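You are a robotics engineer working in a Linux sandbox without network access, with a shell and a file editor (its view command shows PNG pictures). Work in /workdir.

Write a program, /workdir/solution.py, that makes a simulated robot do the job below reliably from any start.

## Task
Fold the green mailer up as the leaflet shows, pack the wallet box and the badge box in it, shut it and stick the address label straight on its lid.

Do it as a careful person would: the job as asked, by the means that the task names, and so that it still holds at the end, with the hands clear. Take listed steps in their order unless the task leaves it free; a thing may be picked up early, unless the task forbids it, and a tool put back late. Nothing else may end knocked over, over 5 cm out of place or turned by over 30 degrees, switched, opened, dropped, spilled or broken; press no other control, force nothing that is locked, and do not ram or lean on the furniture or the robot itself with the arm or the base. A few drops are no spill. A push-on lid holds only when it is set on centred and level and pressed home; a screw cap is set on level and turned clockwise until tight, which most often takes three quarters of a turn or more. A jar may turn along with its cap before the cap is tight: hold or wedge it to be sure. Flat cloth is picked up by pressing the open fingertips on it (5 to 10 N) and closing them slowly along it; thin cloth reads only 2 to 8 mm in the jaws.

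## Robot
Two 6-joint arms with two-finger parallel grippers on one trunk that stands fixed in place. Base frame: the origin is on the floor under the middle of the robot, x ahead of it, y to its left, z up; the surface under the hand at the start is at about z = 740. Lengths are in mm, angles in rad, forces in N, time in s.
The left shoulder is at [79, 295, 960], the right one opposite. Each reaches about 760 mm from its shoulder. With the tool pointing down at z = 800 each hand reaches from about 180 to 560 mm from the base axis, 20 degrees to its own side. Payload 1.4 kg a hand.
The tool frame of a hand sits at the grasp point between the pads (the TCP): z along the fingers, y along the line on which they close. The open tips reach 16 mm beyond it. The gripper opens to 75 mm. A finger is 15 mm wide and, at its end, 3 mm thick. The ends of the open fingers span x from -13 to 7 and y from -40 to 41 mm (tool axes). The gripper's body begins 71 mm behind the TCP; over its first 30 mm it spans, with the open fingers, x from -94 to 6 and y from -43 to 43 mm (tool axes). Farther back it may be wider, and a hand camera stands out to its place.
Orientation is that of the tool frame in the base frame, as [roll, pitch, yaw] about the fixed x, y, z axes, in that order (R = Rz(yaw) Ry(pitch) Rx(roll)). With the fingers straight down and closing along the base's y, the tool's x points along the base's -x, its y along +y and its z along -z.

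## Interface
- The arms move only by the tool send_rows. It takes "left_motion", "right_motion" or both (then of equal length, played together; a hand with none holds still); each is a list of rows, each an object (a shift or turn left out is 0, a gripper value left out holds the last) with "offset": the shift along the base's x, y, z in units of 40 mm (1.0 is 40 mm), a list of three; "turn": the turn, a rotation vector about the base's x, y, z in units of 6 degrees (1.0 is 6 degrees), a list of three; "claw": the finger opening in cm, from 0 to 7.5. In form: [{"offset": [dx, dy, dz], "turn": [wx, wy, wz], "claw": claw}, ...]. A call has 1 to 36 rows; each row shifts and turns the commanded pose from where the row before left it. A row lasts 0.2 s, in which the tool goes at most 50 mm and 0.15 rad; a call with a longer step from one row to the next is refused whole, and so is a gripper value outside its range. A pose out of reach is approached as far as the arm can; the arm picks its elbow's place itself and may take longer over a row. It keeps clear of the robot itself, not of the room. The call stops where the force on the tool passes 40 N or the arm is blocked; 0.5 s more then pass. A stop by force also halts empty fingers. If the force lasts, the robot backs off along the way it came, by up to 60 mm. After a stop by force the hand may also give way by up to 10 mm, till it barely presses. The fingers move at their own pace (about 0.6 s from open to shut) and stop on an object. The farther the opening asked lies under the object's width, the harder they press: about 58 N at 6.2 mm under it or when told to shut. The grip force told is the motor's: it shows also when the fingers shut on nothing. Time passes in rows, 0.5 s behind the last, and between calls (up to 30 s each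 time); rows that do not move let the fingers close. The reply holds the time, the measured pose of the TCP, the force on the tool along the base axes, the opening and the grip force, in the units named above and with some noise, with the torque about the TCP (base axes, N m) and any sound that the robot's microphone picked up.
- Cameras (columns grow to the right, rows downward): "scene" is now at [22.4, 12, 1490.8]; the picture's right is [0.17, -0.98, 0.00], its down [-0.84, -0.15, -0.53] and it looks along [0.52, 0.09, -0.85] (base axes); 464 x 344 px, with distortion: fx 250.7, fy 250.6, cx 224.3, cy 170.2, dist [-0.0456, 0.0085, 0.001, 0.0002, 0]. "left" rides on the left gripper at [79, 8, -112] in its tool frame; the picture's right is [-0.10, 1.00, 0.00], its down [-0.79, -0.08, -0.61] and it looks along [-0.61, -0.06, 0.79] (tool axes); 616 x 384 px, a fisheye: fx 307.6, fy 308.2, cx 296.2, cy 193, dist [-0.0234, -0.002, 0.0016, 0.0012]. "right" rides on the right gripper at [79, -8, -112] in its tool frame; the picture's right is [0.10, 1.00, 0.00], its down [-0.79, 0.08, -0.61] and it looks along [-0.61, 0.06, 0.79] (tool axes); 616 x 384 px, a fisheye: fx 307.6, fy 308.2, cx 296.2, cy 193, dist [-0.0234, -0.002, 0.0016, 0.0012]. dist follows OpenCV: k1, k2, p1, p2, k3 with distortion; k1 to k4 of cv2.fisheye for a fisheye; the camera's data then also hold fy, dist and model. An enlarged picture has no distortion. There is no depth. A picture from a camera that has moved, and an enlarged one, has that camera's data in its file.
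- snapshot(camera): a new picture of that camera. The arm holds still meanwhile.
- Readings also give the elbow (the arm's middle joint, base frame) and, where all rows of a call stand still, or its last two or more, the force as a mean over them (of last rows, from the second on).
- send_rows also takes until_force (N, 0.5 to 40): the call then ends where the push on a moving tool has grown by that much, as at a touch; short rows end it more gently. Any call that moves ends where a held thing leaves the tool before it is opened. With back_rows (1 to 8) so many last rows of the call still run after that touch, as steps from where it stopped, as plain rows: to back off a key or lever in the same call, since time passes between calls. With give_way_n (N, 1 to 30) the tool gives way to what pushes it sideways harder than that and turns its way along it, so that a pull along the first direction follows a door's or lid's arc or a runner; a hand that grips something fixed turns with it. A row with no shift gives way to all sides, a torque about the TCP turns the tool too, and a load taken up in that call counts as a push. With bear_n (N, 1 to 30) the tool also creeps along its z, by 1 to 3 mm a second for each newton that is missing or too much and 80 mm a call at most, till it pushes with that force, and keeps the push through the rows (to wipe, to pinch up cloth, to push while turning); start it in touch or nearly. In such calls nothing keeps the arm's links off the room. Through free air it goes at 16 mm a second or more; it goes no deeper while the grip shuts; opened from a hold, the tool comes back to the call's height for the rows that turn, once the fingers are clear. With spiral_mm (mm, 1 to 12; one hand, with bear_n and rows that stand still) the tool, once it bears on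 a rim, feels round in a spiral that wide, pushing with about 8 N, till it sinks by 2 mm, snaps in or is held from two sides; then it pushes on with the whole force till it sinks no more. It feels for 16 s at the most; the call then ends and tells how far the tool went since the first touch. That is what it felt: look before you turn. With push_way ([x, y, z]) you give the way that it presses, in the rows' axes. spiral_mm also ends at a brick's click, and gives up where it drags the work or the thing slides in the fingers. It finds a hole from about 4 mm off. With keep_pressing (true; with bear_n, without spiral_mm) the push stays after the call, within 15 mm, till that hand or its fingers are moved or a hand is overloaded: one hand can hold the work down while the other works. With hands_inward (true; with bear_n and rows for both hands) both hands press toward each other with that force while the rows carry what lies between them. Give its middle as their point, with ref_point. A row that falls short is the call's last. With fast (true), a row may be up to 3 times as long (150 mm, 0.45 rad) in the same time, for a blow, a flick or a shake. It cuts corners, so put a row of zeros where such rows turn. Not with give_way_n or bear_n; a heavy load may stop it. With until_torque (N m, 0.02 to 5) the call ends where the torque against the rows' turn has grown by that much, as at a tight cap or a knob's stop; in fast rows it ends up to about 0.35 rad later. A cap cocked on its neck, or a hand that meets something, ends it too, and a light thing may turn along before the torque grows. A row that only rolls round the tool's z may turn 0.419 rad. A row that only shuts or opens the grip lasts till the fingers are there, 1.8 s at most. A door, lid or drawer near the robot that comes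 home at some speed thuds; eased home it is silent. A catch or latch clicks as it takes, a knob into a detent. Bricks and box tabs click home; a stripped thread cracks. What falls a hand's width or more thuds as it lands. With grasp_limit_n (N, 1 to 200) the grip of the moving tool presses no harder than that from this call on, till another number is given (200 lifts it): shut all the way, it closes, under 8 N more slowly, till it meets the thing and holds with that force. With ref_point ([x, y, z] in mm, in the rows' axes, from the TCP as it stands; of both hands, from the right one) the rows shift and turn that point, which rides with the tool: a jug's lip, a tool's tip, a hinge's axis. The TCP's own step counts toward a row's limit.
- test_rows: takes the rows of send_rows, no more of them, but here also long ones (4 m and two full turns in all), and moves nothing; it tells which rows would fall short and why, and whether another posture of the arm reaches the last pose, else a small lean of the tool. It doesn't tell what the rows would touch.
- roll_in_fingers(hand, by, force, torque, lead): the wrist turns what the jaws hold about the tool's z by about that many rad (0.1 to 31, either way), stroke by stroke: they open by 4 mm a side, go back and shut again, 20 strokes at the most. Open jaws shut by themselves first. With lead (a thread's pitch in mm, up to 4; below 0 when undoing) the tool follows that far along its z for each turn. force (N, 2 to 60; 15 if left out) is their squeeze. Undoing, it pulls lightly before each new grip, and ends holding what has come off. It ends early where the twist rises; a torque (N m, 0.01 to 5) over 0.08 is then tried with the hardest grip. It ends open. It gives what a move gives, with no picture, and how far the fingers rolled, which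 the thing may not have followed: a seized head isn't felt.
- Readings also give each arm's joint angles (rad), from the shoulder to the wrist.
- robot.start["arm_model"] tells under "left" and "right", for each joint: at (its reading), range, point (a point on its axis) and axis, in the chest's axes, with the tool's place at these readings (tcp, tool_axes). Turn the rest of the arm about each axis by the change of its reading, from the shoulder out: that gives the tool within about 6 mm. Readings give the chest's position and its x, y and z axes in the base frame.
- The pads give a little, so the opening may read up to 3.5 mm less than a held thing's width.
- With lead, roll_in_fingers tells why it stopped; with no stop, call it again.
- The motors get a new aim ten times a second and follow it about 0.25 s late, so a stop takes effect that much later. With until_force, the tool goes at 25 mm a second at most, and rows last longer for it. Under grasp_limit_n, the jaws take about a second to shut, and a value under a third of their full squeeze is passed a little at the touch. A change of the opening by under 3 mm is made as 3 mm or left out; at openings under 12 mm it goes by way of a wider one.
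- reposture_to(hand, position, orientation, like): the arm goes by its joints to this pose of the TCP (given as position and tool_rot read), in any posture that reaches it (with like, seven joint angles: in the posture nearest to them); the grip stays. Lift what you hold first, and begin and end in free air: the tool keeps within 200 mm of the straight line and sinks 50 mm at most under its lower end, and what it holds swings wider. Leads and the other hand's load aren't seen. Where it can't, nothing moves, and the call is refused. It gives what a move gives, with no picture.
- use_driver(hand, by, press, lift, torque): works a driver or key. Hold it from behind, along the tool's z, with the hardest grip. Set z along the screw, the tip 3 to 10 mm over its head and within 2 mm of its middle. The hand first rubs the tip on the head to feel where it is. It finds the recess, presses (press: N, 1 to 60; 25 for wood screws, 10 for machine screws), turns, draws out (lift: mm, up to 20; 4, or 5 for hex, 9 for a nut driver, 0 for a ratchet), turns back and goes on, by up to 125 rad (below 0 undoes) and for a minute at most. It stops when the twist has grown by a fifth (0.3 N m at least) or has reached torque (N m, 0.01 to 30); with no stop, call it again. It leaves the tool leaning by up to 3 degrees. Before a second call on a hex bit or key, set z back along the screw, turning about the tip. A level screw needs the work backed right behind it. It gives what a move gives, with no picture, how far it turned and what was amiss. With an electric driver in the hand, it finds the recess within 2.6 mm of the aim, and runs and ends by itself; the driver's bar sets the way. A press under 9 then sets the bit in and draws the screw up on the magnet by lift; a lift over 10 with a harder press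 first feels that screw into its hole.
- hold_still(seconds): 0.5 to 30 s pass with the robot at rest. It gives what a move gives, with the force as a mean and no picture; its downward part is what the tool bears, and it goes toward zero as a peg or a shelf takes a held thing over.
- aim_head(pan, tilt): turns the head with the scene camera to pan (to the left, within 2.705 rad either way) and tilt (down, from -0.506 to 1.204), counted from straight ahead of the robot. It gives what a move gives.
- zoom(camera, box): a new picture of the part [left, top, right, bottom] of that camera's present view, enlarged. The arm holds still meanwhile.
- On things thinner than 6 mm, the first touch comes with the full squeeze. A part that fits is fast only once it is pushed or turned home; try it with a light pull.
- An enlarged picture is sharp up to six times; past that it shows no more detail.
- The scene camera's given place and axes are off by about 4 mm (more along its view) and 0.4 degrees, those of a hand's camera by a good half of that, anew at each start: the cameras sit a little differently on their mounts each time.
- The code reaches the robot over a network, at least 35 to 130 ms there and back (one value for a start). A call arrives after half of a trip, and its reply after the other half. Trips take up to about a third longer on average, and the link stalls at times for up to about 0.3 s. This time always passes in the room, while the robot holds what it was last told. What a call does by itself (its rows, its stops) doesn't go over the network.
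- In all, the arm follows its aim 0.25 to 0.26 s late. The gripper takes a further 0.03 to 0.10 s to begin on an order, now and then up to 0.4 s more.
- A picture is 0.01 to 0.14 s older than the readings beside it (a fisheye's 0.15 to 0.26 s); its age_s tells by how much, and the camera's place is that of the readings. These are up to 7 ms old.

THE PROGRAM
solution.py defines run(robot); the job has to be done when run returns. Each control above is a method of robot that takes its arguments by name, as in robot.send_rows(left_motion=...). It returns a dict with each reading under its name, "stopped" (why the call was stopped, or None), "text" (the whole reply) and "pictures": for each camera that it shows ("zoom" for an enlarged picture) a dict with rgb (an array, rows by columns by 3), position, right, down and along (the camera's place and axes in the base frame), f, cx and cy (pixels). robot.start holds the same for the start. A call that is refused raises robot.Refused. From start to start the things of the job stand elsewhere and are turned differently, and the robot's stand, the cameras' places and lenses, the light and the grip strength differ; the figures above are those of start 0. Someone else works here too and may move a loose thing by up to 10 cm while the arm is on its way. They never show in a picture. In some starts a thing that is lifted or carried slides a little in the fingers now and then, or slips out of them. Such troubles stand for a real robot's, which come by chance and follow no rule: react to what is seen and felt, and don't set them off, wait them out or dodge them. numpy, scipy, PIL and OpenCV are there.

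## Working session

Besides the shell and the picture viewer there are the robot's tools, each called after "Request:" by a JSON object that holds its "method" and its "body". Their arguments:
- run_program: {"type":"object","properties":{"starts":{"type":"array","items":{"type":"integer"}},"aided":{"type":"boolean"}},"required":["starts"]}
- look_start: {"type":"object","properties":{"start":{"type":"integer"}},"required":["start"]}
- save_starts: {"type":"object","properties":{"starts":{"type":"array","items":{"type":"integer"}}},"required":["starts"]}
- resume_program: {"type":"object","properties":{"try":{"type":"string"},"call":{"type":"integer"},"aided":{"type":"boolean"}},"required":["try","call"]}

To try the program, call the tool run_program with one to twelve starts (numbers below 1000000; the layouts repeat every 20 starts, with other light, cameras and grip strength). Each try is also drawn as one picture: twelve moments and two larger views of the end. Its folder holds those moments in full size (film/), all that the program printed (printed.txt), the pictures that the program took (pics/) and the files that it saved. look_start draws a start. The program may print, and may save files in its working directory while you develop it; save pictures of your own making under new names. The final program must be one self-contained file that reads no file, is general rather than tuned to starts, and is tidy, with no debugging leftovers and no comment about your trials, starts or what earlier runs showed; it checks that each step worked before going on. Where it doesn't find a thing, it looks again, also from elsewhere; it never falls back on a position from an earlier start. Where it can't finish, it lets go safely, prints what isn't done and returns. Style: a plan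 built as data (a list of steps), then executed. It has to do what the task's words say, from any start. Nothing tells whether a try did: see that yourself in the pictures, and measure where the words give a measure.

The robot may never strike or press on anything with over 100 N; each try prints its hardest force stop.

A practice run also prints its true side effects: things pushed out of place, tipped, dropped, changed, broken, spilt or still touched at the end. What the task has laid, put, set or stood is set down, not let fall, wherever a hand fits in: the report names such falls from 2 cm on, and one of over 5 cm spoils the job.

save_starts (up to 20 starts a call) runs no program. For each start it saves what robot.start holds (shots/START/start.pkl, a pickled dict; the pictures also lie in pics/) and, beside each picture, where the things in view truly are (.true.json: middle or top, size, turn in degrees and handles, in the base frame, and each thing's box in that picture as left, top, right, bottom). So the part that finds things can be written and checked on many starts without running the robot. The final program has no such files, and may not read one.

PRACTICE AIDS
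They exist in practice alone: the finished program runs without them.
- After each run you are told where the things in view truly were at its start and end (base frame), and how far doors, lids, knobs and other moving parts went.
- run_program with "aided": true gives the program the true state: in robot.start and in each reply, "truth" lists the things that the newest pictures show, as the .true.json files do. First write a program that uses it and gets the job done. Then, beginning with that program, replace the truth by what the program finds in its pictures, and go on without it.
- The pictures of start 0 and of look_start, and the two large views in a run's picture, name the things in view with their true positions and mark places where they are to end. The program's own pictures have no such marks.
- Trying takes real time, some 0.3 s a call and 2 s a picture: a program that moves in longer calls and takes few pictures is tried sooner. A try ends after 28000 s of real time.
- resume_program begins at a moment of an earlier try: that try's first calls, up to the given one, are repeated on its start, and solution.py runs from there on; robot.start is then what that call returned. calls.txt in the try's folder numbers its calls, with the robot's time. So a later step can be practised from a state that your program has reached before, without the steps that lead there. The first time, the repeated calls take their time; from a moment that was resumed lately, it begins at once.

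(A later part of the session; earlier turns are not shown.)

Request:
{"method": "run_program", "body": {"starts": [821,830,835,826,828,810,811,812,807,836], "aided": true}}

```text
start 821: the program ran to its end; ended at 1288 s after 352 calls; force stops 0; side effects: none; picture: runs/122_start821/film.png
truly, at the start (base frame, mm): green mailer middle [314.0, 115.0, 741.0], turned -77.0 degrees; wallet box middle [412.0, 325.0, 749.0], turned 123.0 degrees; green mailer inside top [318.0, 116.0, 743.0], turned -77.0 degrees; badge box middle [558.0, 371.0, 748.0], turned -84.0 degrees; address label middle [452.0, -255.0, 815.0], turned -61.0 degrees; green mailer right front ear middle [261.0, -3.0, 741.0], turned to -0.0 degrees (shut 90.0, open 0.0); green mailer right outer wall middle [340.0, 5.0, 741.0], turned to -0.0 degrees (shut 90.0, open 0.0); green mailer right wall top middle [348.0, -27.0, 741.0], turned to -0.0 degrees (shut 90.0, open 0.0); green mailer right inner wall middle [356.0, -58.0, 741.0], turned to -0.0 degrees (shut 90.0, open 0.0); green mailer front wall middle [236.0, 97.0, 741.0], turned to 0.0 degrees (shut 90.0, open 0.0); green mailer left inner wall middle [273.0, 288.0, 741.0], turned to -0.0 degrees (shut 90.0, open 0.0); green mailer left wall top middle [280.0, 257.0, 741.0], turned to -0.0 degrees (shut 90.0, open 0.0); green mailer left outer wall middle [288.0, 225.0, 741.0], turned to -0.0 degrees (shut 90.0, open 0.0); green mailer right back ear middle [415.0, 34.0, 741.0], turned to 0.0 degrees (shut 90.0, open 0.0); green mailer left back ear middle [368.0, 233.0, 741.0], turned to 0.0 degrees (shut 90.0, open 0.0); green mailer left front ear middle [213.0, 196.0, 741.0], turned to -0.0 degrees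 (shut 90.0, open 0.0)
truly, at the end (base frame, mm): green mailer middle [438.0, 70.0, 741.0], turned -80.0 degrees; wallet box middle [415.0, 391.0, 749.0], turned 123.0 degrees; green mailer inside top [442.0, 71.0, 743.0], turned -80.0 degrees; badge box middle [504.0, 462.0, 748.0], turned -84.0 degrees; address label middle [452.0, -255.0, 815.0], turned -61.0 degrees; hanger bar middle [375.0, -696.0, 746.0], turned 180.0 degrees; green mailer left wall top middle [417.0, 186.0, 792.0], turned to 53.0 degrees (shut 90.0, open 0.0); label feeder middle [487.0, -235.0, 777.0], turned -61.0 degrees; green mailer left inner wall middle [422.0, 158.0, 802.0], turned to 59.7 degrees (shut 90.0, open 0.0); green mailer left lid wing middle [499.0, 175.0, 847.0], turned to -3.6 degrees (shut 90.0, open 0.0); green mailer left outer wall middle [420.0, 170.0, 765.0], turned to 52.7 degrees (shut 90.0, open 0.0); green mailer left front ear middle [392.0, 146.0, 772.0], turned to 81.8 degrees (shut 90.0, open 0.0); green mailer left back ear middle [459.0, 160.0, 774.0], turned to 76.8 degrees (shut 90.0, open 0.0)
truly, parts that move: green mailer right front ear turns from 90 (shut) to 0 (open) degrees: -0 at the start, -20.3 to 131.2 on the way, 62.4 at the end; green mailer right outer wall turns from 90 (shut) to 0 (open) degrees: -0 at the start, -1.5 to 4.9 on the way, 0.7 at the end; green mailer right wall top turns from 90 (shut) to 0 (open) degrees: -0 at the start, -0.5 to 0.7 on the way, 0.1 at the end; green mailer right inner wall turns from 90 (shut) to 0 (open) degrees: -0 at the start, -0 to 1.2 on the way, 0.3 at the end; green mailer front wall turns from 90 (shut) to 0 (open) degrees: 0 at the start, 0 to 140.5 on the way, 83.8 at the end; green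 mailer left inner wall turns from 90 (shut) to 0 (open) degrees: -0 at the start, -0.9 to 109.5 on the way, 59.7 at the end; green mailer left wall top turns from 90 (shut) to 0 (open) degrees: -0 at the start, -0.5 to 98.4 on the way, 53 at the end; green mailer left outer wall turns from 90 (shut) to 0 (open) degrees: -0 at the start, -1 to 94.5 on the way, 52.7 at the end
STOPPED 1 tries to close the left side have failed

start 830: the program ran to its end; ended at 1060 s after 286 calls; force stops 0; side effects: none; picture: runs/122_start830/film.png
truly, at the start (base frame, mm): green mailer middle [395.0, 98.0, 741.0], turned -80.0 degrees; wallet box middle [462.0, 361.0, 749.0], turned -114.0 degrees; green mailer inside top [399.0, 99.0, 743.0], turned -80.0 degrees; badge box middle [577.0, 192.0, 751.0], turned 124.0 degrees; address label middle [536.0, -342.0, 815.0], turned -79.0 degrees; green mailer right front ear middle [334.0, -16.0, 742.0], turned to -0.0 degrees (shut 90.0, open 0.0); green mailer right wall top middle [420.0, -45.0, 742.0], turned to -0.0 degrees (shut 90.0, open 0.0); green mailer right inner wall middle [425.0, -77.0, 742.0], turned to -0.0 degrees (shut 90.0, open 0.0); green mailer right outer wall middle [414.0, -13.0, 742.0], turned to -0.0 degrees (shut 90.0, open 0.0); green mailer front wall middle [315.0, 85.0, 742.0], turned to -0.0 degrees (shut 90.0, open 0.0); green mailer right back ear middle [491.0, 11.0, 741.0], turned to 0.0 degrees (shut 90.0, open 0.0); green mailer back wall middle [475.0, 112.0, 741.0], turned to -0.0 degrees (shut 90.0, open 0.0); green mailer left front ear middle [299.0, 186.0, 741.0], turned to -0.0 degrees (shut 90.0, open 0.0); green mailer right lid wing middle [569.0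, 34.0, 741.0], turned to 0.0 degrees (shut 90.0, open 0.0); green mailer left outer wall middle [375.0, 210.0, 741.0], turned to 0.0 degrees (shut 90.0, open 0.0); green mailer left inner wall middle [364.0, 274.0, 741.0], turned to -0.0 degrees (shut 90.0, open 0.0)
truly, at the end (base frame, mm): green mailer middle [427.0, -23.0, 741.0], turned -75.0 degrees; wallet box middle [465.0, 393.0, 749.0], turned -114.0 degrees; green mailer inside top [431.0, -22.0, 743.0], turned -75.0 degrees; badge box middle [319.0, 393.0, 748.0], turned 147.0 degrees; label feeder middle [575.0, -335.0, 777.0], turned -79.0 degrees; green mailer right inner wall middle [473.0, -195.0, 743.0], turned to 0.2 degrees (shut 90.0, open 0.0); green mailer right wall top middle [465.0, -164.0, 742.0], turned to -0.1 degrees (shut 90.0, open 0.0); green mailer left wall top middle [396.0, 93.0, 790.0], turned to 57.6 degrees (shut 90.0, open 0.0); green mailer right front ear middle [418.0, -114.0, 772.0], turned to 76.9 degrees (shut 90.0, open 0.0); green mailer left inner wall middle [401.0, 76.0, 816.0], turned to 17.9 degrees (shut 90.0, open 0.0); hanger bar middle [475.0, -745.0, 746.0], turned -180.0 degrees; green mailer right outer wall middle [457.0, -133.0, 742.0], turned to 0.6 degrees (shut 90.0, open 0.0); green mailer left lid wing middle [472.0, 85.0, 849.0], turned to -3.2 degrees (shut 90.0, open 0.0)
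truly, parts that move: green mailer right front ear turns from 90 (shut) to 0 (open) degrees: -0 at the start, -30.3 to 132.6 on the way, 76.9 at the end; green mailer right wall top turns from 90 (shut) to 0 (open) degrees: -0 at the start, -0.4 to 0.9 on the way, -0.1 at the end; green mailer right inner wall turns from 90 (shut) to 0 (open) degrees: -0 at the start, -0 to 1.5 on the way, 0.2 at the end; green mailer right outer wall turns from 90 (shut) to 0 (open) degrees: -0 at the start, -3.2 to 0.8 on the way, 0.6 at the end; green mailer front wall turns from 90 (shut) to 0 (open) degrees: -0 at the start, -0 to 140.6 on the way, 83.6 at the end; green mailer right back ear turns from 90 (shut) to 0 (open) degrees: 0 at the start, -5.7 to 134.6 on the way, 79.4 at the end; green mailer back wall turns from 90 (shut) to 0 (open) degrees: -0 at the start, -0 to 92.7 on the way, 80.2 at the end; green mailer left front ear turns from 90 (shut) to 0 (open) degrees: -0 at the start, -8.4 to 128.3 on the way, 80.7 at the end
Trying to close the left side: a move was stopped in row 9 (right hand): the arm was blocked (hand on something outside); the commanded pose is now th
STOPPED 1 tries to close the left side have failed

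start 835: the program ran to its end; ended at 1246 s after 355 calls; force stops 0; side effects: none; picture: runs/122_start835/film.png
truly, at the start (base frame, mm): green mailer middle [342.0, -30.0, 741.0], turned -109.0 degrees; wallet box middle [243.0, 250.0, 749.0], turned -151.0 degrees; green mailer inside top [346.0, -32.0, 743.0], turned -109.0 degrees; badge box middle [469.0, 300.0, 748.0], turned 67.0 degrees; address label middle [389.0, -404.0, 815.0], turned -69.0 degrees; green mailer left front ear middle [300.0, 92.0, 741.0], turned to -0.0 degrees (shut 90.0, open 0.0); green mailer right outer wall middle [306.0, -137.0, 741.0], turned to -0.0 degrees (shut 90.0, open 0.0); green mailer right wall top middle [296.0, -169.0, 741.0], turned to -0.0 degrees (shut 90.0, open 0.0); green mailer left wall top middle [389.0, 108.0, 741.0], turned to -0.0 degrees (shut 90.0, open 0.0); green mailer right back ear middle [385.0, -153.0, 741.0], turned to 0.0 degrees (shut 90.0, open 0.0); green mailer left outer wall middle [378.0, 77.0, 741.0], turned to -0.0 degrees (shut 90.0, open 0.0); green mailer left inner wall middle [399.0, 138.0, 741.0], turned to -0.0 degrees (shut 90.0, open 0.0); green mailer right front ear middle [234.0, -102.0, 741.0], turned to -0.0 degrees (shut 90.0, open 0.0); green mailer right inner wall middle [285.0, -199.0, 741.0], turned to -0.0 degrees (shut 90.0, open 0.0); green mailer back wall middle [419.0, -56.0, 741.0], turned to -0.0 degrees (shut 90.0, open 0.0); green mailer front wall middle [266.0, -5.0, 741.0], turned to 0.0 degrees (shut 90.0, open 0.0)
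truly, at the end (base frame, mm): green mailer middle [425.0, 8.0, 741.0], turned -88.0 degrees; wallet box middle [330.0, 389.0, 749.0], turned -150.0 degrees; green mailer inside top [429.0, 8.0, 743.0], turned -88.0 degrees; badge box middle [492.0, 388.0, 748.0], turned 68.0 degrees; address label middle [389.0, -404.0, 815.0], turned -69.0 degrees; label feeder middle [427.0, -390.0, 777.0], turned -69.0 degrees; green mailer right inner wall middle [431.0, -170.0, 743.0], turned to 0.3 degrees (shut 90.0, open 0.0); green mailer left lid wing middle [476.0, 103.0, 851.0], turned to 3.8 degrees (shut 90.0, open 0.0); green mailer right wall top middle [430.0, -138.0, 742.0], turned to 0.1 degrees (shut 90.0, open 0.0); green mailer left wall top middle [423.0, 88.0, 801.0], turned to 83.3 degrees (shut 90.0, open 0.0); green mailer left front ear middle [394.0, 87.0, 769.0], turned to 89.5 degrees (shut 90.0, open 0.0); hanger bar middle [375.0, -796.0, 746.0], turned 180.0 degrees; green mailer left outer wall middle [422.0, 92.0, 771.0], turned to 89.6 degrees (shut 90.0, open 0.0); green mailer left inner wall middle [423.0, 85.0, 773.0], turned to 95.9 degrees (shut 90.0, open 0.0); green mailer right lid wing middle [484.0, -83.0, 851.0], turned to -1.3 degrees (shut 90.0, open 0.0)
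truly, parts that move: green mailer left front ear turns from 90 (shut) to 0 (open) degrees: -0 at the start, -13.8 to 130.2 on the way, 89.5 at the end; green mailer right outer wall turns from 90 (shut) to 0 (open) degrees: -0 at the start, -0.8 to 1.9 on the way, 0.7 at the end; green mailer right wall top turns from 90 (shut) to 0 (open) degrees: -0 at the start, -0.4 to 0.7 on the way, 0.1 at the end; green mailer left wall top turns from 90 (shut) to 0 (open) degrees: -0 at the start, -0.7 to 94.9 on the way, 83.3 at the end; green mailer right back ear turns from 90 (shut) to 0 (open) degrees: 0 at the start, 0 to 131.7 on the way, 77.5 at the end; green mailer left outer wall turns from 90 (shut) to 0 (open) degrees: -0 at the start, -2 to 94 on the way, 89.6 at the end; green mailer left inner wall turns from 90 (shut) to 0 (open) degrees: -0 at the start, -0.8 to 105.6 on the way, 95.9 at the end; green mailer right front ear turns from 90 (shut) to 0 (open) degrees: -0 at the start, -30.1 to 128.5 on the way, 75.9 at the end
STOPPED STOP

start 826: the program ran to its end; ended at 1214 s after 323 calls; force stops 0; side effects: none; picture: runs/122_start826/film.png
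truly, at the start (base frame, mm): green mailer middle [367.0, -3.0, 741.0], turned -54.0 degrees; wallet box middle [578.0, 182.0, 751.0], turned -16.0 degrees; green mailer inside top [370.0, -1.0, 743.0], turned -54.0 degrees; badge box middle [296.0, 269.0, 748.0], turned -9.0 degrees; address label middle [499.0, -291.0, 815.0], turned -106.0 degrees; green mailer front wall middle [302.0, -50.0, 741.0], turned to 0.0 degrees (shut 90.0, open 0.0); green mailer right front ear middle [363.0, -133.0, 741.0], turned to -0.0 degrees (shut 90.0, open 0.0); green mailer left front ear middle [243.0, 33.0, 741.0], turned to -0.0 degrees (shut 90.0, open 0.0); green mailer left inner wall middle [263.0, 141.0, 742.0], turned to -0.0 degrees (shut 90.0, open 0.0); green mailer left wall top middle [282.0, 115.0, 742.0], turned to -0.0 degrees (shut 90.0, open 0.0); green mailer left outer wall middle [301.0, 88.0, 741.0], turned to 0.0 degrees (shut 90.0, open 0.0); green mailer left back ear middle [371.0, 127.0, 741.0], turned to 0.0 degrees (shut 90.0, open 0.0); green mailer right outer wall middle [434.0, -94.0, 741.0], turned to -0.0 degrees (shut 90.0, open 0.0); green mailer right wall top middle [453.0, -121.0, 742.0], turned to -0.0 degrees (shut 90.0, open 0.0); green mailer left lid wing middle [442.0, 167.0, 742.0], turned to 0.0 degrees (shut 90.0, open 0.0); green mailer back wall middle [433.0, 45.0, 742.0], turned to 0.0 degrees (shut 90.0, open 0.0)
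truly, at the end (base frame, mm): green mailer middle [447.0, 5.0, 741.0], turned -103.0 degrees; wallet box middle [507.0, 391.0, 749.0], turned -16.0 degrees; green mailer inside top [451.0, 4.0, 743.0], turned -103.0 degrees; badge box middle [324.0, 392.0, 748.0], turned -9.0 degrees; address label middle [499.0, -291.0, 815.0], turned -106.0 degrees; label feeder middle [538.0, -302.0, 777.0], turned -106.0 degrees; green mailer right inner wall middle [408.0, -169.0, 742.0], turned to 0.2 degrees (shut 90.0, open 0.0); green mailer right wall top middle [415.0, -137.0, 742.0], turned to 0.1 degrees (shut 90.0, open 0.0); green mailer left inner wall middle [472.0, 118.0, 818.0], turned to 11.1 degrees (shut 90.0, open 0.0); green mailer left wall top middle [474.0, 126.0, 787.0], turned to 49.3 degrees (shut 90.0, open 0.0); green mailer right lid wing middle [495.0, -102.0, 849.0], turned to -1.3 degrees (shut 90.0, open 0.0); green mailer right outer wall middle [422.0, -105.0, 742.0], turned to 0.0 degrees (shut 90.0, open 0.0); green mailer left front ear middle [433.0, 94.0, 772.0], turned to 80.0 degrees (shut 90.0, open 0.0); hanger bar middle [425.0, -796.0, 746.0], turned 180.0 degrees
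truly, parts that move: green mailer front wall turns from 90 (shut) to 0 (open) degrees: 0 at the start, 0 to 141.2 on the way, 84 at the end; green mailer right front ear turns from 90 (shut) to 0 (open) degrees: -0 at the start, -29.4 to 129.2 on the way, 76.3 at the end; green mailer left front ear turns from 90 (shut) to 0 (open) degrees: -0 at the start, -9.9 to 126.8 on the way, 80 at the end; green mailer left inner wall turns from 90 (shut) to 0 (open) degrees: -0 at the start, -0.7 to 25.1 on the way, 11.1 at the end; green mailer left wall top turns from 90 (shut) to 0 (open) degrees: -0 at the start, -0.4 to 82.6 on the way, 49.3 at the end; green mailer left outer wall turns from 90 (shut) to 0 (open) degrees: 0 at the start, -0.3 to 90.6 on the way, 45.9 at the end; green mailer left back ear turns from 90 (shut) to 0 (open) degrees: 0 at the start, -6.7 to 133.8 on the way, 86.4 at the end; green mailer right outer wall turns from 90 (shut) to 0 (open) degrees: -0 at the start, -0 to 0.6 on the way, 0 at the end
STOPPED 1 tries to close the left side have failed

start 828: the program ran to its end; ended at 1147 s after 329 calls; force stops 0; side effects: none; picture: runs/122_start828/film.png
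truly, at the start (base frame, mm): green mailer middle [450.0, 162.0, 741.0], turned -56.0 degrees; wallet box middle [477.0, 414.0, 749.0], turned 73.0 degrees; green mailer inside top [453.0, 164.0, 743.0], turned -56.0 degrees; badge box middle [601.0, 297.0, 751.0], turned 120.0 degrees; address label middle [551.0, -137.0, 815.0], turned -67.0 degrees; green mailer left inner wall middle [350.0, 310.0, 741.0], turned to 0.0 degrees (shut 90.0, open 0.0); green mailer left wall top middle [368.0, 283.0, 741.0], turned to 0.0 degrees (shut 90.0, open 0.0); green mailer left outer wall middle [387.0, 256.0, 741.0], turned to 0.0 degrees (shut 90.0, open 0.0); green mailer left front ear middle [326.0, 203.0, 741.0], turned to -0.0 degrees (shut 90.0, open 0.0); green mailer left back ear middle [458.0, 292.0, 741.0], turned to 0.0 degrees (shut 90.0, open 0.0); green mailer front wall middle [383.0, 117.0, 742.0], turned to -0.0 degrees (shut 90.0, open 0.0); green mailer right front ear middle [441.0, 33.0, 742.0], turned to -0.0 degrees (shut 90.0, open 0.0); green mailer left lid wing middle [531.0, 330.0, 741.0], turned to 0.0 degrees (shut 90.0, open 0.0); green mailer back wall middle [517.0, 208.0, 741.0], turned to -0.0 degrees (shut 90.0, open 0.0); green mailer right outer wall middle [513.0, 69.0, 741.0], turned to -0.0 degrees (shut 90.0, open 0.0); green mailer right wall top middle [531.0, 41.0, 741.0], turned to -0.0 degrees (shut 90.0, open 0.0)
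truly, at the end (base frame, mm): green mailer middle [404.0, 12.0, 742.0], turned -90.0 degrees; wallet box middle [448.0, 441.0, 749.0], turned 33.0 degrees; green mailer inside top [408.0, 12.0, 743.0], turned -90.0 degrees; badge box middle [324.0, 397.0, 748.0], turned 160.0 degrees; address label middle [551.0, -137.0, 815.0], turned -67.0 degrees; hanger bar middle [475.0, -646.0, 746.0], turned 180.0 degrees; green mailer right inner wall middle [404.0, -166.0, 743.0], turned to 0.3 degrees (shut 90.0, open 0.0); green mailer right wall top middle [404.0, -134.0, 742.0], turned to 0.0 degrees (shut 90.0, open 0.0); green mailer left lid wing middle [453.0, 105.0, 851.0], turned to 1.6 degrees (shut 90.0, open 0.0); green mailer left wall top middle [404.0, 92.0, 800.0], turned to 95.0 degrees (shut 90.0, open 0.0); green mailer right lid wing middle [454.0, -82.0, 851.0], turned to -1.2 degrees (shut 90.0, open 0.0); green mailer left outer wall middle [404.0, 95.0, 771.0], turned to 89.5 degrees (shut 90.0, open 0.0); green mailer right outer wall middle [404.0, -101.0, 742.0], turned to 0.8 degrees (shut 90.0, open 0.0); green mailer right front ear middle [374.0, -73.0, 770.0], turned to 77.9 degrees (shut 90.0, open 0.0); green mailer left inner wall middle [404.0, 88.0, 771.0], turned to 84.3 degrees (shut 90.0, open 0.0)
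truly, parts that move: green mailer left inner wall turns from 90 (shut) to 0 (open) degrees: 0 at the start, -0.2 to 107.3 on the way, 84.3 at the end; green mailer left wall top turns from 90 (shut) to 0 (open) degrees: 0 at the start, -0.6 to 97.6 on the way, 95 at the end; green mailer left outer wall turns from 90 (shut) to 0 (open) degrees: 0 at the start, -5.5 to 96.5 on the way, 89.5 at the end; green mailer left front ear turns from 90 (shut) to 0 (open) degrees: -0 at the start, -3.8 to 124.5 on the way, 89.4 at the end; green mailer left back ear turns from 90 (shut) to 0 (open) degrees: 0 at the start, 0 to 126.4 on the way, 89.4 at the end; green mailer front wall turns from 90 (shut) to 0 (open) degrees: -0 at the start, -0 to 137.5 on the way, 88.4 at the end; green mailer right front ear turns from 90 (shut) to 0 (open) degrees: -0 at the start, -22.6 to 132.1 on the way, 77.9 at the end; green mailer left lid wing turns from 90 (shut) to 0 (open) degrees: 0 at the start, -24.2 to 44.5 on the way, 1.6 at the end
STOPPED STOP

start 810: the program ran to its end; ended at 1104 s after 298 calls; force stops 0; side effects: none; picture: runs/122_start810/film.png
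truly, at the start (base frame, mm): green mailer middle [395.0, 98.0, 741.0], turned -80.0 degrees; wallet box middle [462.0, 361.0, 749.0], turned -114.0 degrees; green mailer inside top [399.0, 99.0, 743.0], turned -80.0 degrees; badge box middle [577.0, 192.0, 751.0], turned 124.0 degrees; address label middle [536.0, -343.0, 815.0], turned -79.0 degrees; green mailer right front ear middle [334.0, -16.0, 742.0], turned to -0.0 degrees (shut 90.0, open 0.0); green mailer front wall middle [315.0, 84.0, 742.0], turned to -0.0 degrees (shut 90.0, open 0.0); green mailer left front ear middle [299.0, 186.0, 741.0], turned to -0.0 degrees (shut 90.0, open 0.0); green mailer right outer wall middle [414.0, -13.0, 742.0], turned to -0.0 degrees (shut 90.0, open 0.0); green mailer right wall top middle [420.0, -45.0, 742.0], turned to -0.0 degrees (shut 90.0, open 0.0); green mailer left outer wall middle [375.0, 210.0, 741.0], turned to 0.0 degrees (shut 90.0, open 0.0); green mailer right inner wall middle [425.0, -77.0, 742.0], turned to -0.0 degrees (shut 90.0, open 0.0); green mailer left wall top middle [370.0, 242.0, 741.0], turned to -0.0 degrees (shut 90.0, open 0.0); green mailer left inner wall middle [364.0, 274.0, 741.0], turned to -0.0 degrees (shut 90.0, open 0.0); green mailer left back ear middle [455.0, 213.0, 741.0], turned to 0.0 degrees (shut 90.0, open 0.0); green mailer right back ear middle [491.0, 11.0, 741.0], turned to 0.0 degrees (shut 90.0, open 0.0)
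truly, at the end (base frame, mm): green mailer middle [408.0, 2.0, 741.0], turned -90.0 degrees; wallet box middle [466.0, 394.0, 749.0], turned -114.0 degrees; green mailer inside top [412.0, 2.0, 743.0], turned -90.0 degrees; badge box middle [322.0, 392.0, 748.0], turned 146.0 degrees; address label middle [536.0, -343.0, 815.0], turned -79.0 degrees; green mailer right inner wall middle [408.0, -176.0, 743.0], turned to 0.4 degrees (shut 90.0, open 0.0); label feeder middle [575.0, -335.0, 777.0], turned -79.0 degrees; green mailer right wall top middle [408.0, -144.0, 742.0], turned to -0.1 degrees (shut 90.0, open 0.0); hanger bar middle [475.0, -746.0, 746.0], turned 180.0 degrees; green mailer left lid wing middle [464.0, 95.0, 851.0], turned to -1.2 degrees (shut 90.0, open 0.0); green mailer right lid wing middle [464.0, -92.0, 851.0], turned to -1.4 degrees (shut 90.0, open 0.0); green mailer left wall top middle [408.0, 82.0, 801.0], turned to 81.9 degrees (shut 90.0, open 0.0); green mailer right outer wall middle [408.0, -111.0, 742.0], turned to 0.9 degrees (shut 90.0, open 0.0); green mailer right front ear middle [379.0, -83.0, 769.0], turned to 77.0 degrees (shut 90.0, open 0.0); green mailer left outer wall middle [408.0, 85.0, 771.0], turned to 89.6 degrees (shut 90.0, open 0.0)
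truly, parts that move: green mailer right front ear turns from 90 (shut) to 0 (open) degrees: -0 at the start, -14.3 to 130.4 on the way, 77 at the end; green mailer front wall turns from 90 (shut) to 0 (open) degrees: -0 at the start, -0 to 134.1 on the way, 91.3 at the end; green mailer left front ear turns from 90 (shut) to 0 (open) degrees: -0 at the start, -25.6 to 127.4 on the way, 89.5 at the end; green mailer right outer wall turns from 90 (shut) to 0 (open) degrees: -0 at the start, -0.2 to 2 on the way, 0.9 at the end; green mailer right wall top turns from 90 (shut) to 0 (open) degrees: -0 at the start, -0.5 to 0.7 on the way, -0.1 at the end; green mailer left outer wall turns from 90 (shut) to 0 (open) degrees: 0 at the start, -0.7 to 90.1 on the way, 89.6 at the end; green mailer right inner wall turns from 90 (shut) to 0 (open) degrees: -0 at the start, -0 to 0.9 on the way, 0.4 at the end; green mailer left wall top turns from 90 (shut) to 0 (open) degrees: -0 at the start, -0.3 to 98.2 on the way, 81.9 at the end
STOPPED STOP

start 811: the program ran to its end; ended at 1158 s after 331 calls; force stops 0; side effects: none; picture: runs/122_start811/film.png
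truly, at the start (base frame, mm): green mailer middle [314.0, 54.0, 741.0], turned -83.0 degrees; wallet box middle [419.0, 272.0, 749.0], turned 104.0 degrees; green mailer inside top [318.0, 55.0, 743.0], turned -83.0 degrees; badge box middle [516.0, 305.0, 748.0], turned -37.0 degrees; address label middle [551.0, -385.0, 815.0], turned -122.0 degrees; green mailer right wall top middle [332.0, -91.0, 741.0], turned to -0.0 degrees (shut 90.0, open 0.0); green mailer right inner wall middle [336.0, -122.0, 741.0], turned to -0.0 degrees (shut 90.0, open 0.0); green mailer right outer wall middle [328.0, -58.0, 741.0], turned to -0.0 degrees (shut 90.0, open 0.0); green mailer right front ear middle [248.0, -57.0, 741.0], turned to -0.0 degrees (shut 90.0, open 0.0); green mailer right back ear middle [406.0, -38.0, 741.0], turned to 0.0 degrees (shut 90.0, open 0.0); green mailer front wall middle [234.0, 44.0, 741.0], turned to 0.0 degrees (shut 90.0, open 0.0); green mailer back wall middle [395.0, 64.0, 741.0], turned to -0.0 degrees (shut 90.0, open 0.0); green mailer right lid wing middle [485.0, -19.0, 741.0], turned to 0.0 degrees (shut 90.0, open 0.0); green mailer lid middle [474.0, 74.0, 741.0], turned to -0.0 degrees (shut 90.0, open 0.0); green mailer left front ear middle [223.0, 146.0, 741.0], turned to -0.0 degrees (shut 90.0, open 0.0); green mailer left outer wall middle [300.0, 166.0, 741.0], turned to -0.0 degrees (shut 90.0, open 0.0)
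truly, at the end (base frame, mm): green mailer middle [389.0, -20.0, 741.0], turned -93.0 degrees; wallet box middle [358.0, 388.0, 749.0], turned 104.0 degrees; green mailer inside top [393.0, -20.0, 743.0], turned -93.0 degrees; badge box middle [497.0, 385.0, 748.0], turned -37.0 degrees; green mailer right inner wall middle [380.0, -198.0, 743.0], turned to 0.5 degrees (shut 90.0, open 0.0); label feeder middle [585.0, -406.0, 777.0], turned -122.0 degrees; green mailer right wall top middle [381.0, -166.0, 742.0], turned to 0.0 degrees (shut 90.0, open 0.0); green mailer right lid wing middle [440.0, -116.0, 851.0], turned to -1.3 degrees (shut 90.0, open 0.0); green mailer right outer wall middle [383.0, -133.0, 742.0], turned to 0.9 degrees (shut 90.0, open 0.0); green mailer right front ear middle [356.0, -104.0, 769.0], turned to 77.1 degrees (shut 90.0, open 0.0); green mailer right back ear middle [415.0, -106.0, 770.0], turned to 77.5 degrees (shut 90.0, open 0.0); green mailer left lid wing middle [450.0, 70.0, 850.0], turned to -3.2 degrees (shut 90.0, open 0.0); hanger bar middle [425.0, -796.0, 746.0], turned 180.0 degrees; green mailer left wall top middle [393.0, 60.0, 801.0], turned to 86.6 degrees (shut 90.0, open 0.0)
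truly, parts that move: green mailer right wall top turns from 90 (shut) to 0 (open) degrees: -0 at the start, -0.6 to 1.7 on the way, 0 at the end; green mailer right inner wall turns from 90 (shut) to 0 (open) degrees: -0 at the start, -0 to 1.2 on the way, 0.5 at the end; green mailer right outer wall turns from 90 (shut) to 0 (open) degrees: -0 at the start, -3.8 to 2.5 on the way, 0.9 at the end; green mailer right front ear turns from 90 (shut) to 0 (open) degrees: -0 at the start, -19.6 to 130.5 on the way, 77.1 at the end; green mailer right back ear turns from 90 (shut) to 0 (open) degrees: 0 at the start, -1.4 to 131.3 on the way, 77.5 at the end; green mailer front wall turns from 90 (shut) to 0 (open) degrees: 0 at the start, 0 to 140.7 on the way, 91.3 at the end; green mailer back wall turns from 90 (shut) to 0 (open) degrees: -0 at the start, -0 to 92.7 on the way, 88.2 at the end; green mailer right lid wing turns from 90 (shut) to 0 (open) degrees: 0 at the start, -1.3 to 0 on the way, -1.3 at the end
STOPPED STOP

start 812: the program ran to its end; ended at 1044 s after 293 calls; force stops 1, the hardest at 40 N; side effects: none; picture: runs/122_start812/film.png
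truly, at the start (base frame, mm): green mailer middle [448.0, 3.0, 741.0], turned -117.0 degrees; wallet box middle [444.0, 290.0, 749.0], turned -51.0 degrees; green mailer inside top [451.0, 1.0, 743.0], turned -117.0 degrees; badge box middle [615.0, 301.0, 748.0], turned -106.0 degrees; address label middle [628.0, -310.0, 815.0], turned -73.0 degrees; green mailer right front ear middle [331.0, -53.0, 741.0], turned to -0.0 degrees (shut 90.0, open 0.0); green mailer right inner wall middle [368.0, -156.0, 741.0], turned to -0.0 degrees (shut 90.0, open 0.0); green mailer right wall top middle [383.0, -128.0, 741.0], turned to -0.0 degrees (shut 90.0, open 0.0); green mailer right outer wall middle [397.0, -98.0, 741.0], turned to -0.0 degrees (shut 90.0, open 0.0); green mailer right back ear middle [473.0, -124.0, 741.0], turned to 0.0 degrees (shut 90.0, open 0.0); green mailer front wall middle [376.0, 39.0, 741.0], turned to 0.0 degrees (shut 90.0, open 0.0); green mailer back wall middle [521.0, -33.0, 741.0], turned to -0.0 degrees (shut 90.0, open 0.0); green mailer right lid wing middle [550.0, -153.0, 741.0], turned to 0.0 degrees (shut 90.0, open 0.0); green mailer left front ear middle [422.0, 130.0, 741.0], turned to -0.0 degrees (shut 90.0, open 0.0); green mailer lid middle [591.0, -69.0, 741.0], turned to -0.0 degrees (shut 90.0, open 0.0); green mailer left outer wall middle [498.0, 104.0, 741.0], turned to -0.0 degrees (shut 90.0, open 0.0)
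truly, at the end (base frame, mm): green mailer middle [440.0, -8.0, 741.0], turned -81.0 degrees; wallet box middle [445.0, 392.0, 749.0], turned -51.0 degrees; green mailer inside top [444.0, -7.0, 743.0], turned -81.0 degrees; badge box middle [521.0, 450.0, 748.0], turned -106.0 degrees; green mailer right inner wall middle [469.0, -183.0, 742.0], turned to -0.0 degrees (shut 90.0, open 0.0); green mailer left wall top middle [420.0, 112.0, 789.0], turned to 57.8 degrees (shut 90.0, open 0.0); green mailer left inner wall middle [423.0, 97.0, 817.0], turned to 12.6 degrees (shut 90.0, open 0.0); green mailer right wall top middle [463.0, -152.0, 742.0], turned to -0.3 degrees (shut 90.0, open 0.0); green mailer right front ear middle [421.0, -97.0, 772.0], turned to 75.9 degrees (shut 90.0, open 0.0); green mailer left outer wall middle [423.0, 94.0, 764.0], turned to 48.7 degrees (shut 90.0, open 0.0); green mailer left lid wing middle [497.0, 96.0, 848.0], turned to 2.7 degrees (shut 90.0, open 0.0); green mailer right outer wall middle [458.0, -119.0, 742.0], turned to 0.2 degrees (shut 90.0, open 0.0); green mailer left front ear middle [394.0, 70.0, 772.0], turned to 80.5 degrees (shut 90.0, open 0.0)
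truly, parts that move: green mailer right front ear turns from 90 (shut) to 0 (open) degrees: -0 at the start, -29.6 to 132.8 on the way, 75.9 at the end; green mailer right inner wall turns from 90 (shut) to 0 (open) degrees: -0 at the start, -0 to 0.6 on the way, -0 at the end; green mailer right wall top turns from 90 (shut) to 0 (open) degrees: -0 at the start, -0.3 to 0.4 on the way, -0.3 at the end; green mailer right outer wall turns from 90 (shut) to 0 (open) degrees: -0 at the start, -1.4 to 0.4 on the way, 0.2 at the end; green mailer right back ear turns from 90 (shut) to 0 (open) degrees: 0 at the start, -5.3 to 131.1 on the way, 77 at the end; green mailer front wall turns from 90 (shut) to 0 (open) degrees: 0 at the start, 0 to 140.3 on the way, 85.1 at the end; green mailer back wall turns from 90 (shut) to 0 (open) degrees: -0 at the start, -0.1 to 92.7 on the way, 78.2 at the end; green mailer right lid wing turns from 90 (shut) to 0 (open) degrees: 0 at the start, -0.3 to 0 on the way, -0.3 at the end
Trying to close the left side: a move was stopped in row 12 (right hand): the force on the tool passed its limit at 40 N (the readings are from after 
STOPPED 1 tries to close the left side have failed

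start 807: the program ran to its end; ended at 1380 s after 391 calls; force stops 0; side effects: none; picture: runs/122_start807/film.png
truly, at the start (base frame, mm): green mailer middle [311.0, 195.0, 741.0], turned -82.0 degrees; wallet box middle [584.0, 301.0, 751.0], turned -42.0 degrees; green mailer inside top [315.0, 196.0, 743.0], turned -82.0 degrees; badge box middle [470.0, 484.0, 748.0], turned 48.0 degrees; address label middle [529.0, -138.0, 815.0], turned -94.0 degrees; green mailer right front ear middle [247.0, 82.0, 741.0], turned to -0.0 degrees (shut 90.0, open 0.0); green mailer right wall top middle [332.0, 51.0, 742.0], turned to -0.0 degrees (shut 90.0, open 0.0); green mailer right inner wall middle [337.0, 19.0, 742.0], turned to -0.0 degrees (shut 90.0, open 0.0); green mailer right outer wall middle [327.0, 83.0, 742.0], turned to -0.0 degrees (shut 90.0, open 0.0); green mailer right back ear middle [404.0, 105.0, 742.0], turned to -0.0 degrees (shut 90.0, open 0.0); green mailer front wall middle [231.0, 184.0, 741.0], turned to 0.0 degrees (shut 90.0, open 0.0); green mailer left wall top middle [290.0, 340.0, 741.0], turned to -0.0 degrees (shut 90.0, open 0.0); green mailer left inner wall middle [285.0, 371.0, 742.0], turned to -0.0 degrees (shut 90.0, open 0.0); green mailer left outer wall middle [295.0, 307.0, 741.0], turned to 0.0 degrees (shut 90.0, open 0.0); green mailer left back ear middle [375.0, 308.0, 741.0], turned to 0.0 degrees (shut 90.0, open 0.0); green mailer left front ear middle [217.0, 285.0, 741.0], turned to 0.0 degrees (shut 90.0, open 0.0)
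truly, at the end (base frame, mm): green mailer middle [405.0, -25.0, 741.0], turned -76.0 degrees; wallet box middle [512.0, 391.0, 749.0], turned -41.0 degrees; green mailer inside top [409.0, -24.0, 743.0], turned -76.0 degrees; badge box middle [402.0, 468.0, 748.0], turned 48.0 degrees; address label middle [529.0, -138.0, 815.0], turned -94.0 degrees; hanger bar middle [425.0, -646.0, 746.0], turned 180.0 degrees; green mailer right inner wall middle [447.0, -197.0, 742.0], turned to 0.3 degrees (shut 90.0, open 0.0); green mailer right wall top middle [440.0, -166.0, 742.0], turned to 0.1 degrees (shut 90.0, open 0.0); green mailer right front ear middle [393.0, -115.0, 772.0], turned to 77.3 degrees (shut 90.0, open 0.0); green mailer left wall top middle [376.0, 92.0, 790.0], turned to 58.0 degrees (shut 90.0, open 0.0); green mailer right outer wall middle [432.0, -134.0, 742.0], turned to 0.2 degrees (shut 90.0, open 0.0); green mailer left inner wall middle [381.0, 74.0, 816.0], turned to 20.7 degrees (shut 90.0, open 0.0); green mailer left lid wing middle [457.0, 84.0, 848.0], turned to -3.1 degrees (shut 90.0, open 0.0); green mailer right lid wing middle [500.0, -98.0, 848.0], turned to -0.5 degrees (shut 90.0, open 0.0)
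truly, parts that move: green mailer right front ear turns from 90 (shut) to 0 (open) degrees: -0 at the start, -19.3 to 131.2 on the way, 77.3 at the end; green mailer right wall top turns from 90 (shut) to 0 (open) degrees: -0 at the start, -0.5 to 0.7 on the way, 0.1 at the end; green mailer right inner wall turns from 90 (shut) to 0 (open) degrees: -0 at the start, -0 to 0.9 on the way, 0.3 at the end; green mailer right outer wall turns from 90 (shut) to 0 (open) degrees: -0 at the start, -0.9 to 0.7 on the way, 0.2 at the end; green mailer right back ear turns from 90 (shut) to 0 (open) degrees: -0 at the start, -1.1 to 135.1 on the way, 79.8 at the end; green mailer front wall turns from 90 (shut) to 0 (open) degrees: 0 at the start, 0 to 141.1 on the way, 84.2 at the end; green mailer left wall top turns from 90 (shut) to 0 (open) degrees: -0 at the start, -0.5 to 98.1 on the way, 58 at the end; green mailer left inner wall turns from 90 (shut) to 0 (open) degrees: -0 at the start, -0.8 to 31.9 on the way, 20.7 at the end
Trying to close the left side: a move was stopped in row 4 (right hand): the arm was blocked (forearm on something outside); the commanded pose is now
STOPPED 1 tries to close the left side have failed

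start 836: the program ran to its end; ended at 1165 s after 326 calls; force stops 0; side effects: none; picture: runs/122_start836/film.png
truly, at the start (base frame, mm): green mailer middle [437.0, 49.0, 742.0], turned -114.0 degrees; wallet box middle [462.0, 264.0, 751.0], turned -164.0 degrees; green mailer inside top [441.0, 47.0, 743.0], turned -114.0 degrees; badge box middle [647.0, 156.0, 748.0], turned 110.0 degrees; address label middle [406.0, -373.0, 815.0], turned -111.0 degrees; green mailer left front ear middle [405.0, 175.0, 742.0], turned to -0.0 degrees (shut 90.0, open 0.0); green mailer right inner wall middle [365.0, -114.0, 742.0], turned to -0.0 degrees (shut 90.0, open 0.0); green mailer front wall middle [363.0, 81.0, 742.0], turned to 0.0 degrees (shut 90.0, open 0.0); green mailer right wall top middle [378.0, -85.0, 742.0], turned to -0.0 degrees (shut 90.0, open 0.0); green mailer left outer wall middle [482.0, 152.0, 742.0], turned to 0.0 degrees (shut 90.0, open 0.0); green mailer right outer wall middle [391.0, -55.0, 742.0], turned to -0.0 degrees (shut 90.0, open 0.0); green mailer left wall top middle [496.0, 182.0, 742.0], turned to -0.0 degrees (shut 90.0, open 0.0); green mailer right front ear middle [323.0, -13.0, 742.0], turned to 0.0 degrees (shut 90.0, open 0.0); green mailer left inner wall middle [509.0, 212.0, 741.0], turned to -0.0 degrees (shut 90.0, open 0.0); green mailer right back ear middle [469.0, -77.0, 742.0], turned to -0.0 degrees (shut 90.0, open 0.0); green mailer left back ear middle [551.0, 111.0, 742.0], turned to 0.0 degrees (shut 90.0, open 0.0)
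truly, at the end (base frame, mm): green mailer middle [415.0, -5.0, 741.0], turned -79.0 degrees; wallet box middle [460.0, 389.0, 749.0], turned -164.0 degrees; green mailer inside top [419.0, -4.0, 743.0], turned -79.0 degrees; badge box middle [548.0, 451.0, 748.0], turned 110.0 degrees; address label middle [406.0, -373.0, 815.0], turned -111.0 degrees; label feeder middle [444.0, -388.0, 777.0], turned -111.0 degrees; green mailer right inner wall middle [450.0, -179.0, 742.0], turned to 0.1 degrees (shut 90.0, open 0.0); green mailer left wall top middle [391.0, 115.0, 789.0], turned to 57.7 degrees (shut 90.0, open 0.0); green mailer right wall top middle [443.0, -148.0, 742.0], turned to -0.1 degrees (shut 90.0, open 0.0); green mailer left inner wall middle [395.0, 96.0, 814.0], turned to 23.9 degrees (shut 90.0, open 0.0); green mailer right front ear middle [399.0, -94.0, 772.0], turned to 78.4 degrees (shut 90.0, open 0.0); green mailer left lid wing middle [467.0, 101.0, 849.0], turned to 2.9 degrees (shut 90.0, open 0.0); green mailer left outer wall middle [395.0, 97.0, 763.0], turned to 47.7 degrees (shut 90.0, open 0.0); green mailer right outer wall middle [437.0, -116.0, 742.0], turned to 0.1 degrees (shut 90.0, open 0.0); green mailer left front ear middle [367.0, 71.0, 772.0], turned to 79.9 degrees (shut 90.0, open 0.0)
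truly, parts that move: green mailer left front ear turns from 90 (shut) to 0 (open) degrees: -0 at the start, -7.8 to 126.2 on the way, 79.9 at the end; green mailer right inner wall turns from 90 (shut) to 0 (open) degrees: -0 at the start, -0 to 0.4 on the way, 0.1 at the end; green mailer front wall turns from 90 (shut) to 0 (open) degrees: 0 at the start, 0 to 140.3 on the way, 83.3 at the end; green mailer right wall top turns from 90 (shut) to 0 (open) degrees: -0 at the start, -0.3 to 0.1 on the way, -0.1 at the end; green mailer left outer wall turns from 90 (shut) to 0 (open) degrees: 0 at the start, -1 to 92.3 on the way, 47.7 at the end; green mailer right outer wall turns from 90 (shut) to 0 (open) degrees: -0 at the start, -0 to 0.6 on the way, 0.1 at the end; green mailer left wall top turns from 90 (shut) to 0 (open) degrees: -0 at the start, -0.5 to 97.9 on the way, 57.7 at the end; green mailer right front ear turns from 90 (shut) to 0 (open) degrees: 0 at the start, -29.8 to 133.6 on the way, 78.4 at the end
Trying to slide the badge box aside: the badge box isn't where it was.
Trying to close the left side: a move was stopped in row 12 (right hand): the arm was blocked (forearm on something outside); the commanded pose is no
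STOPPED 1 tries to close the left side have failed
```

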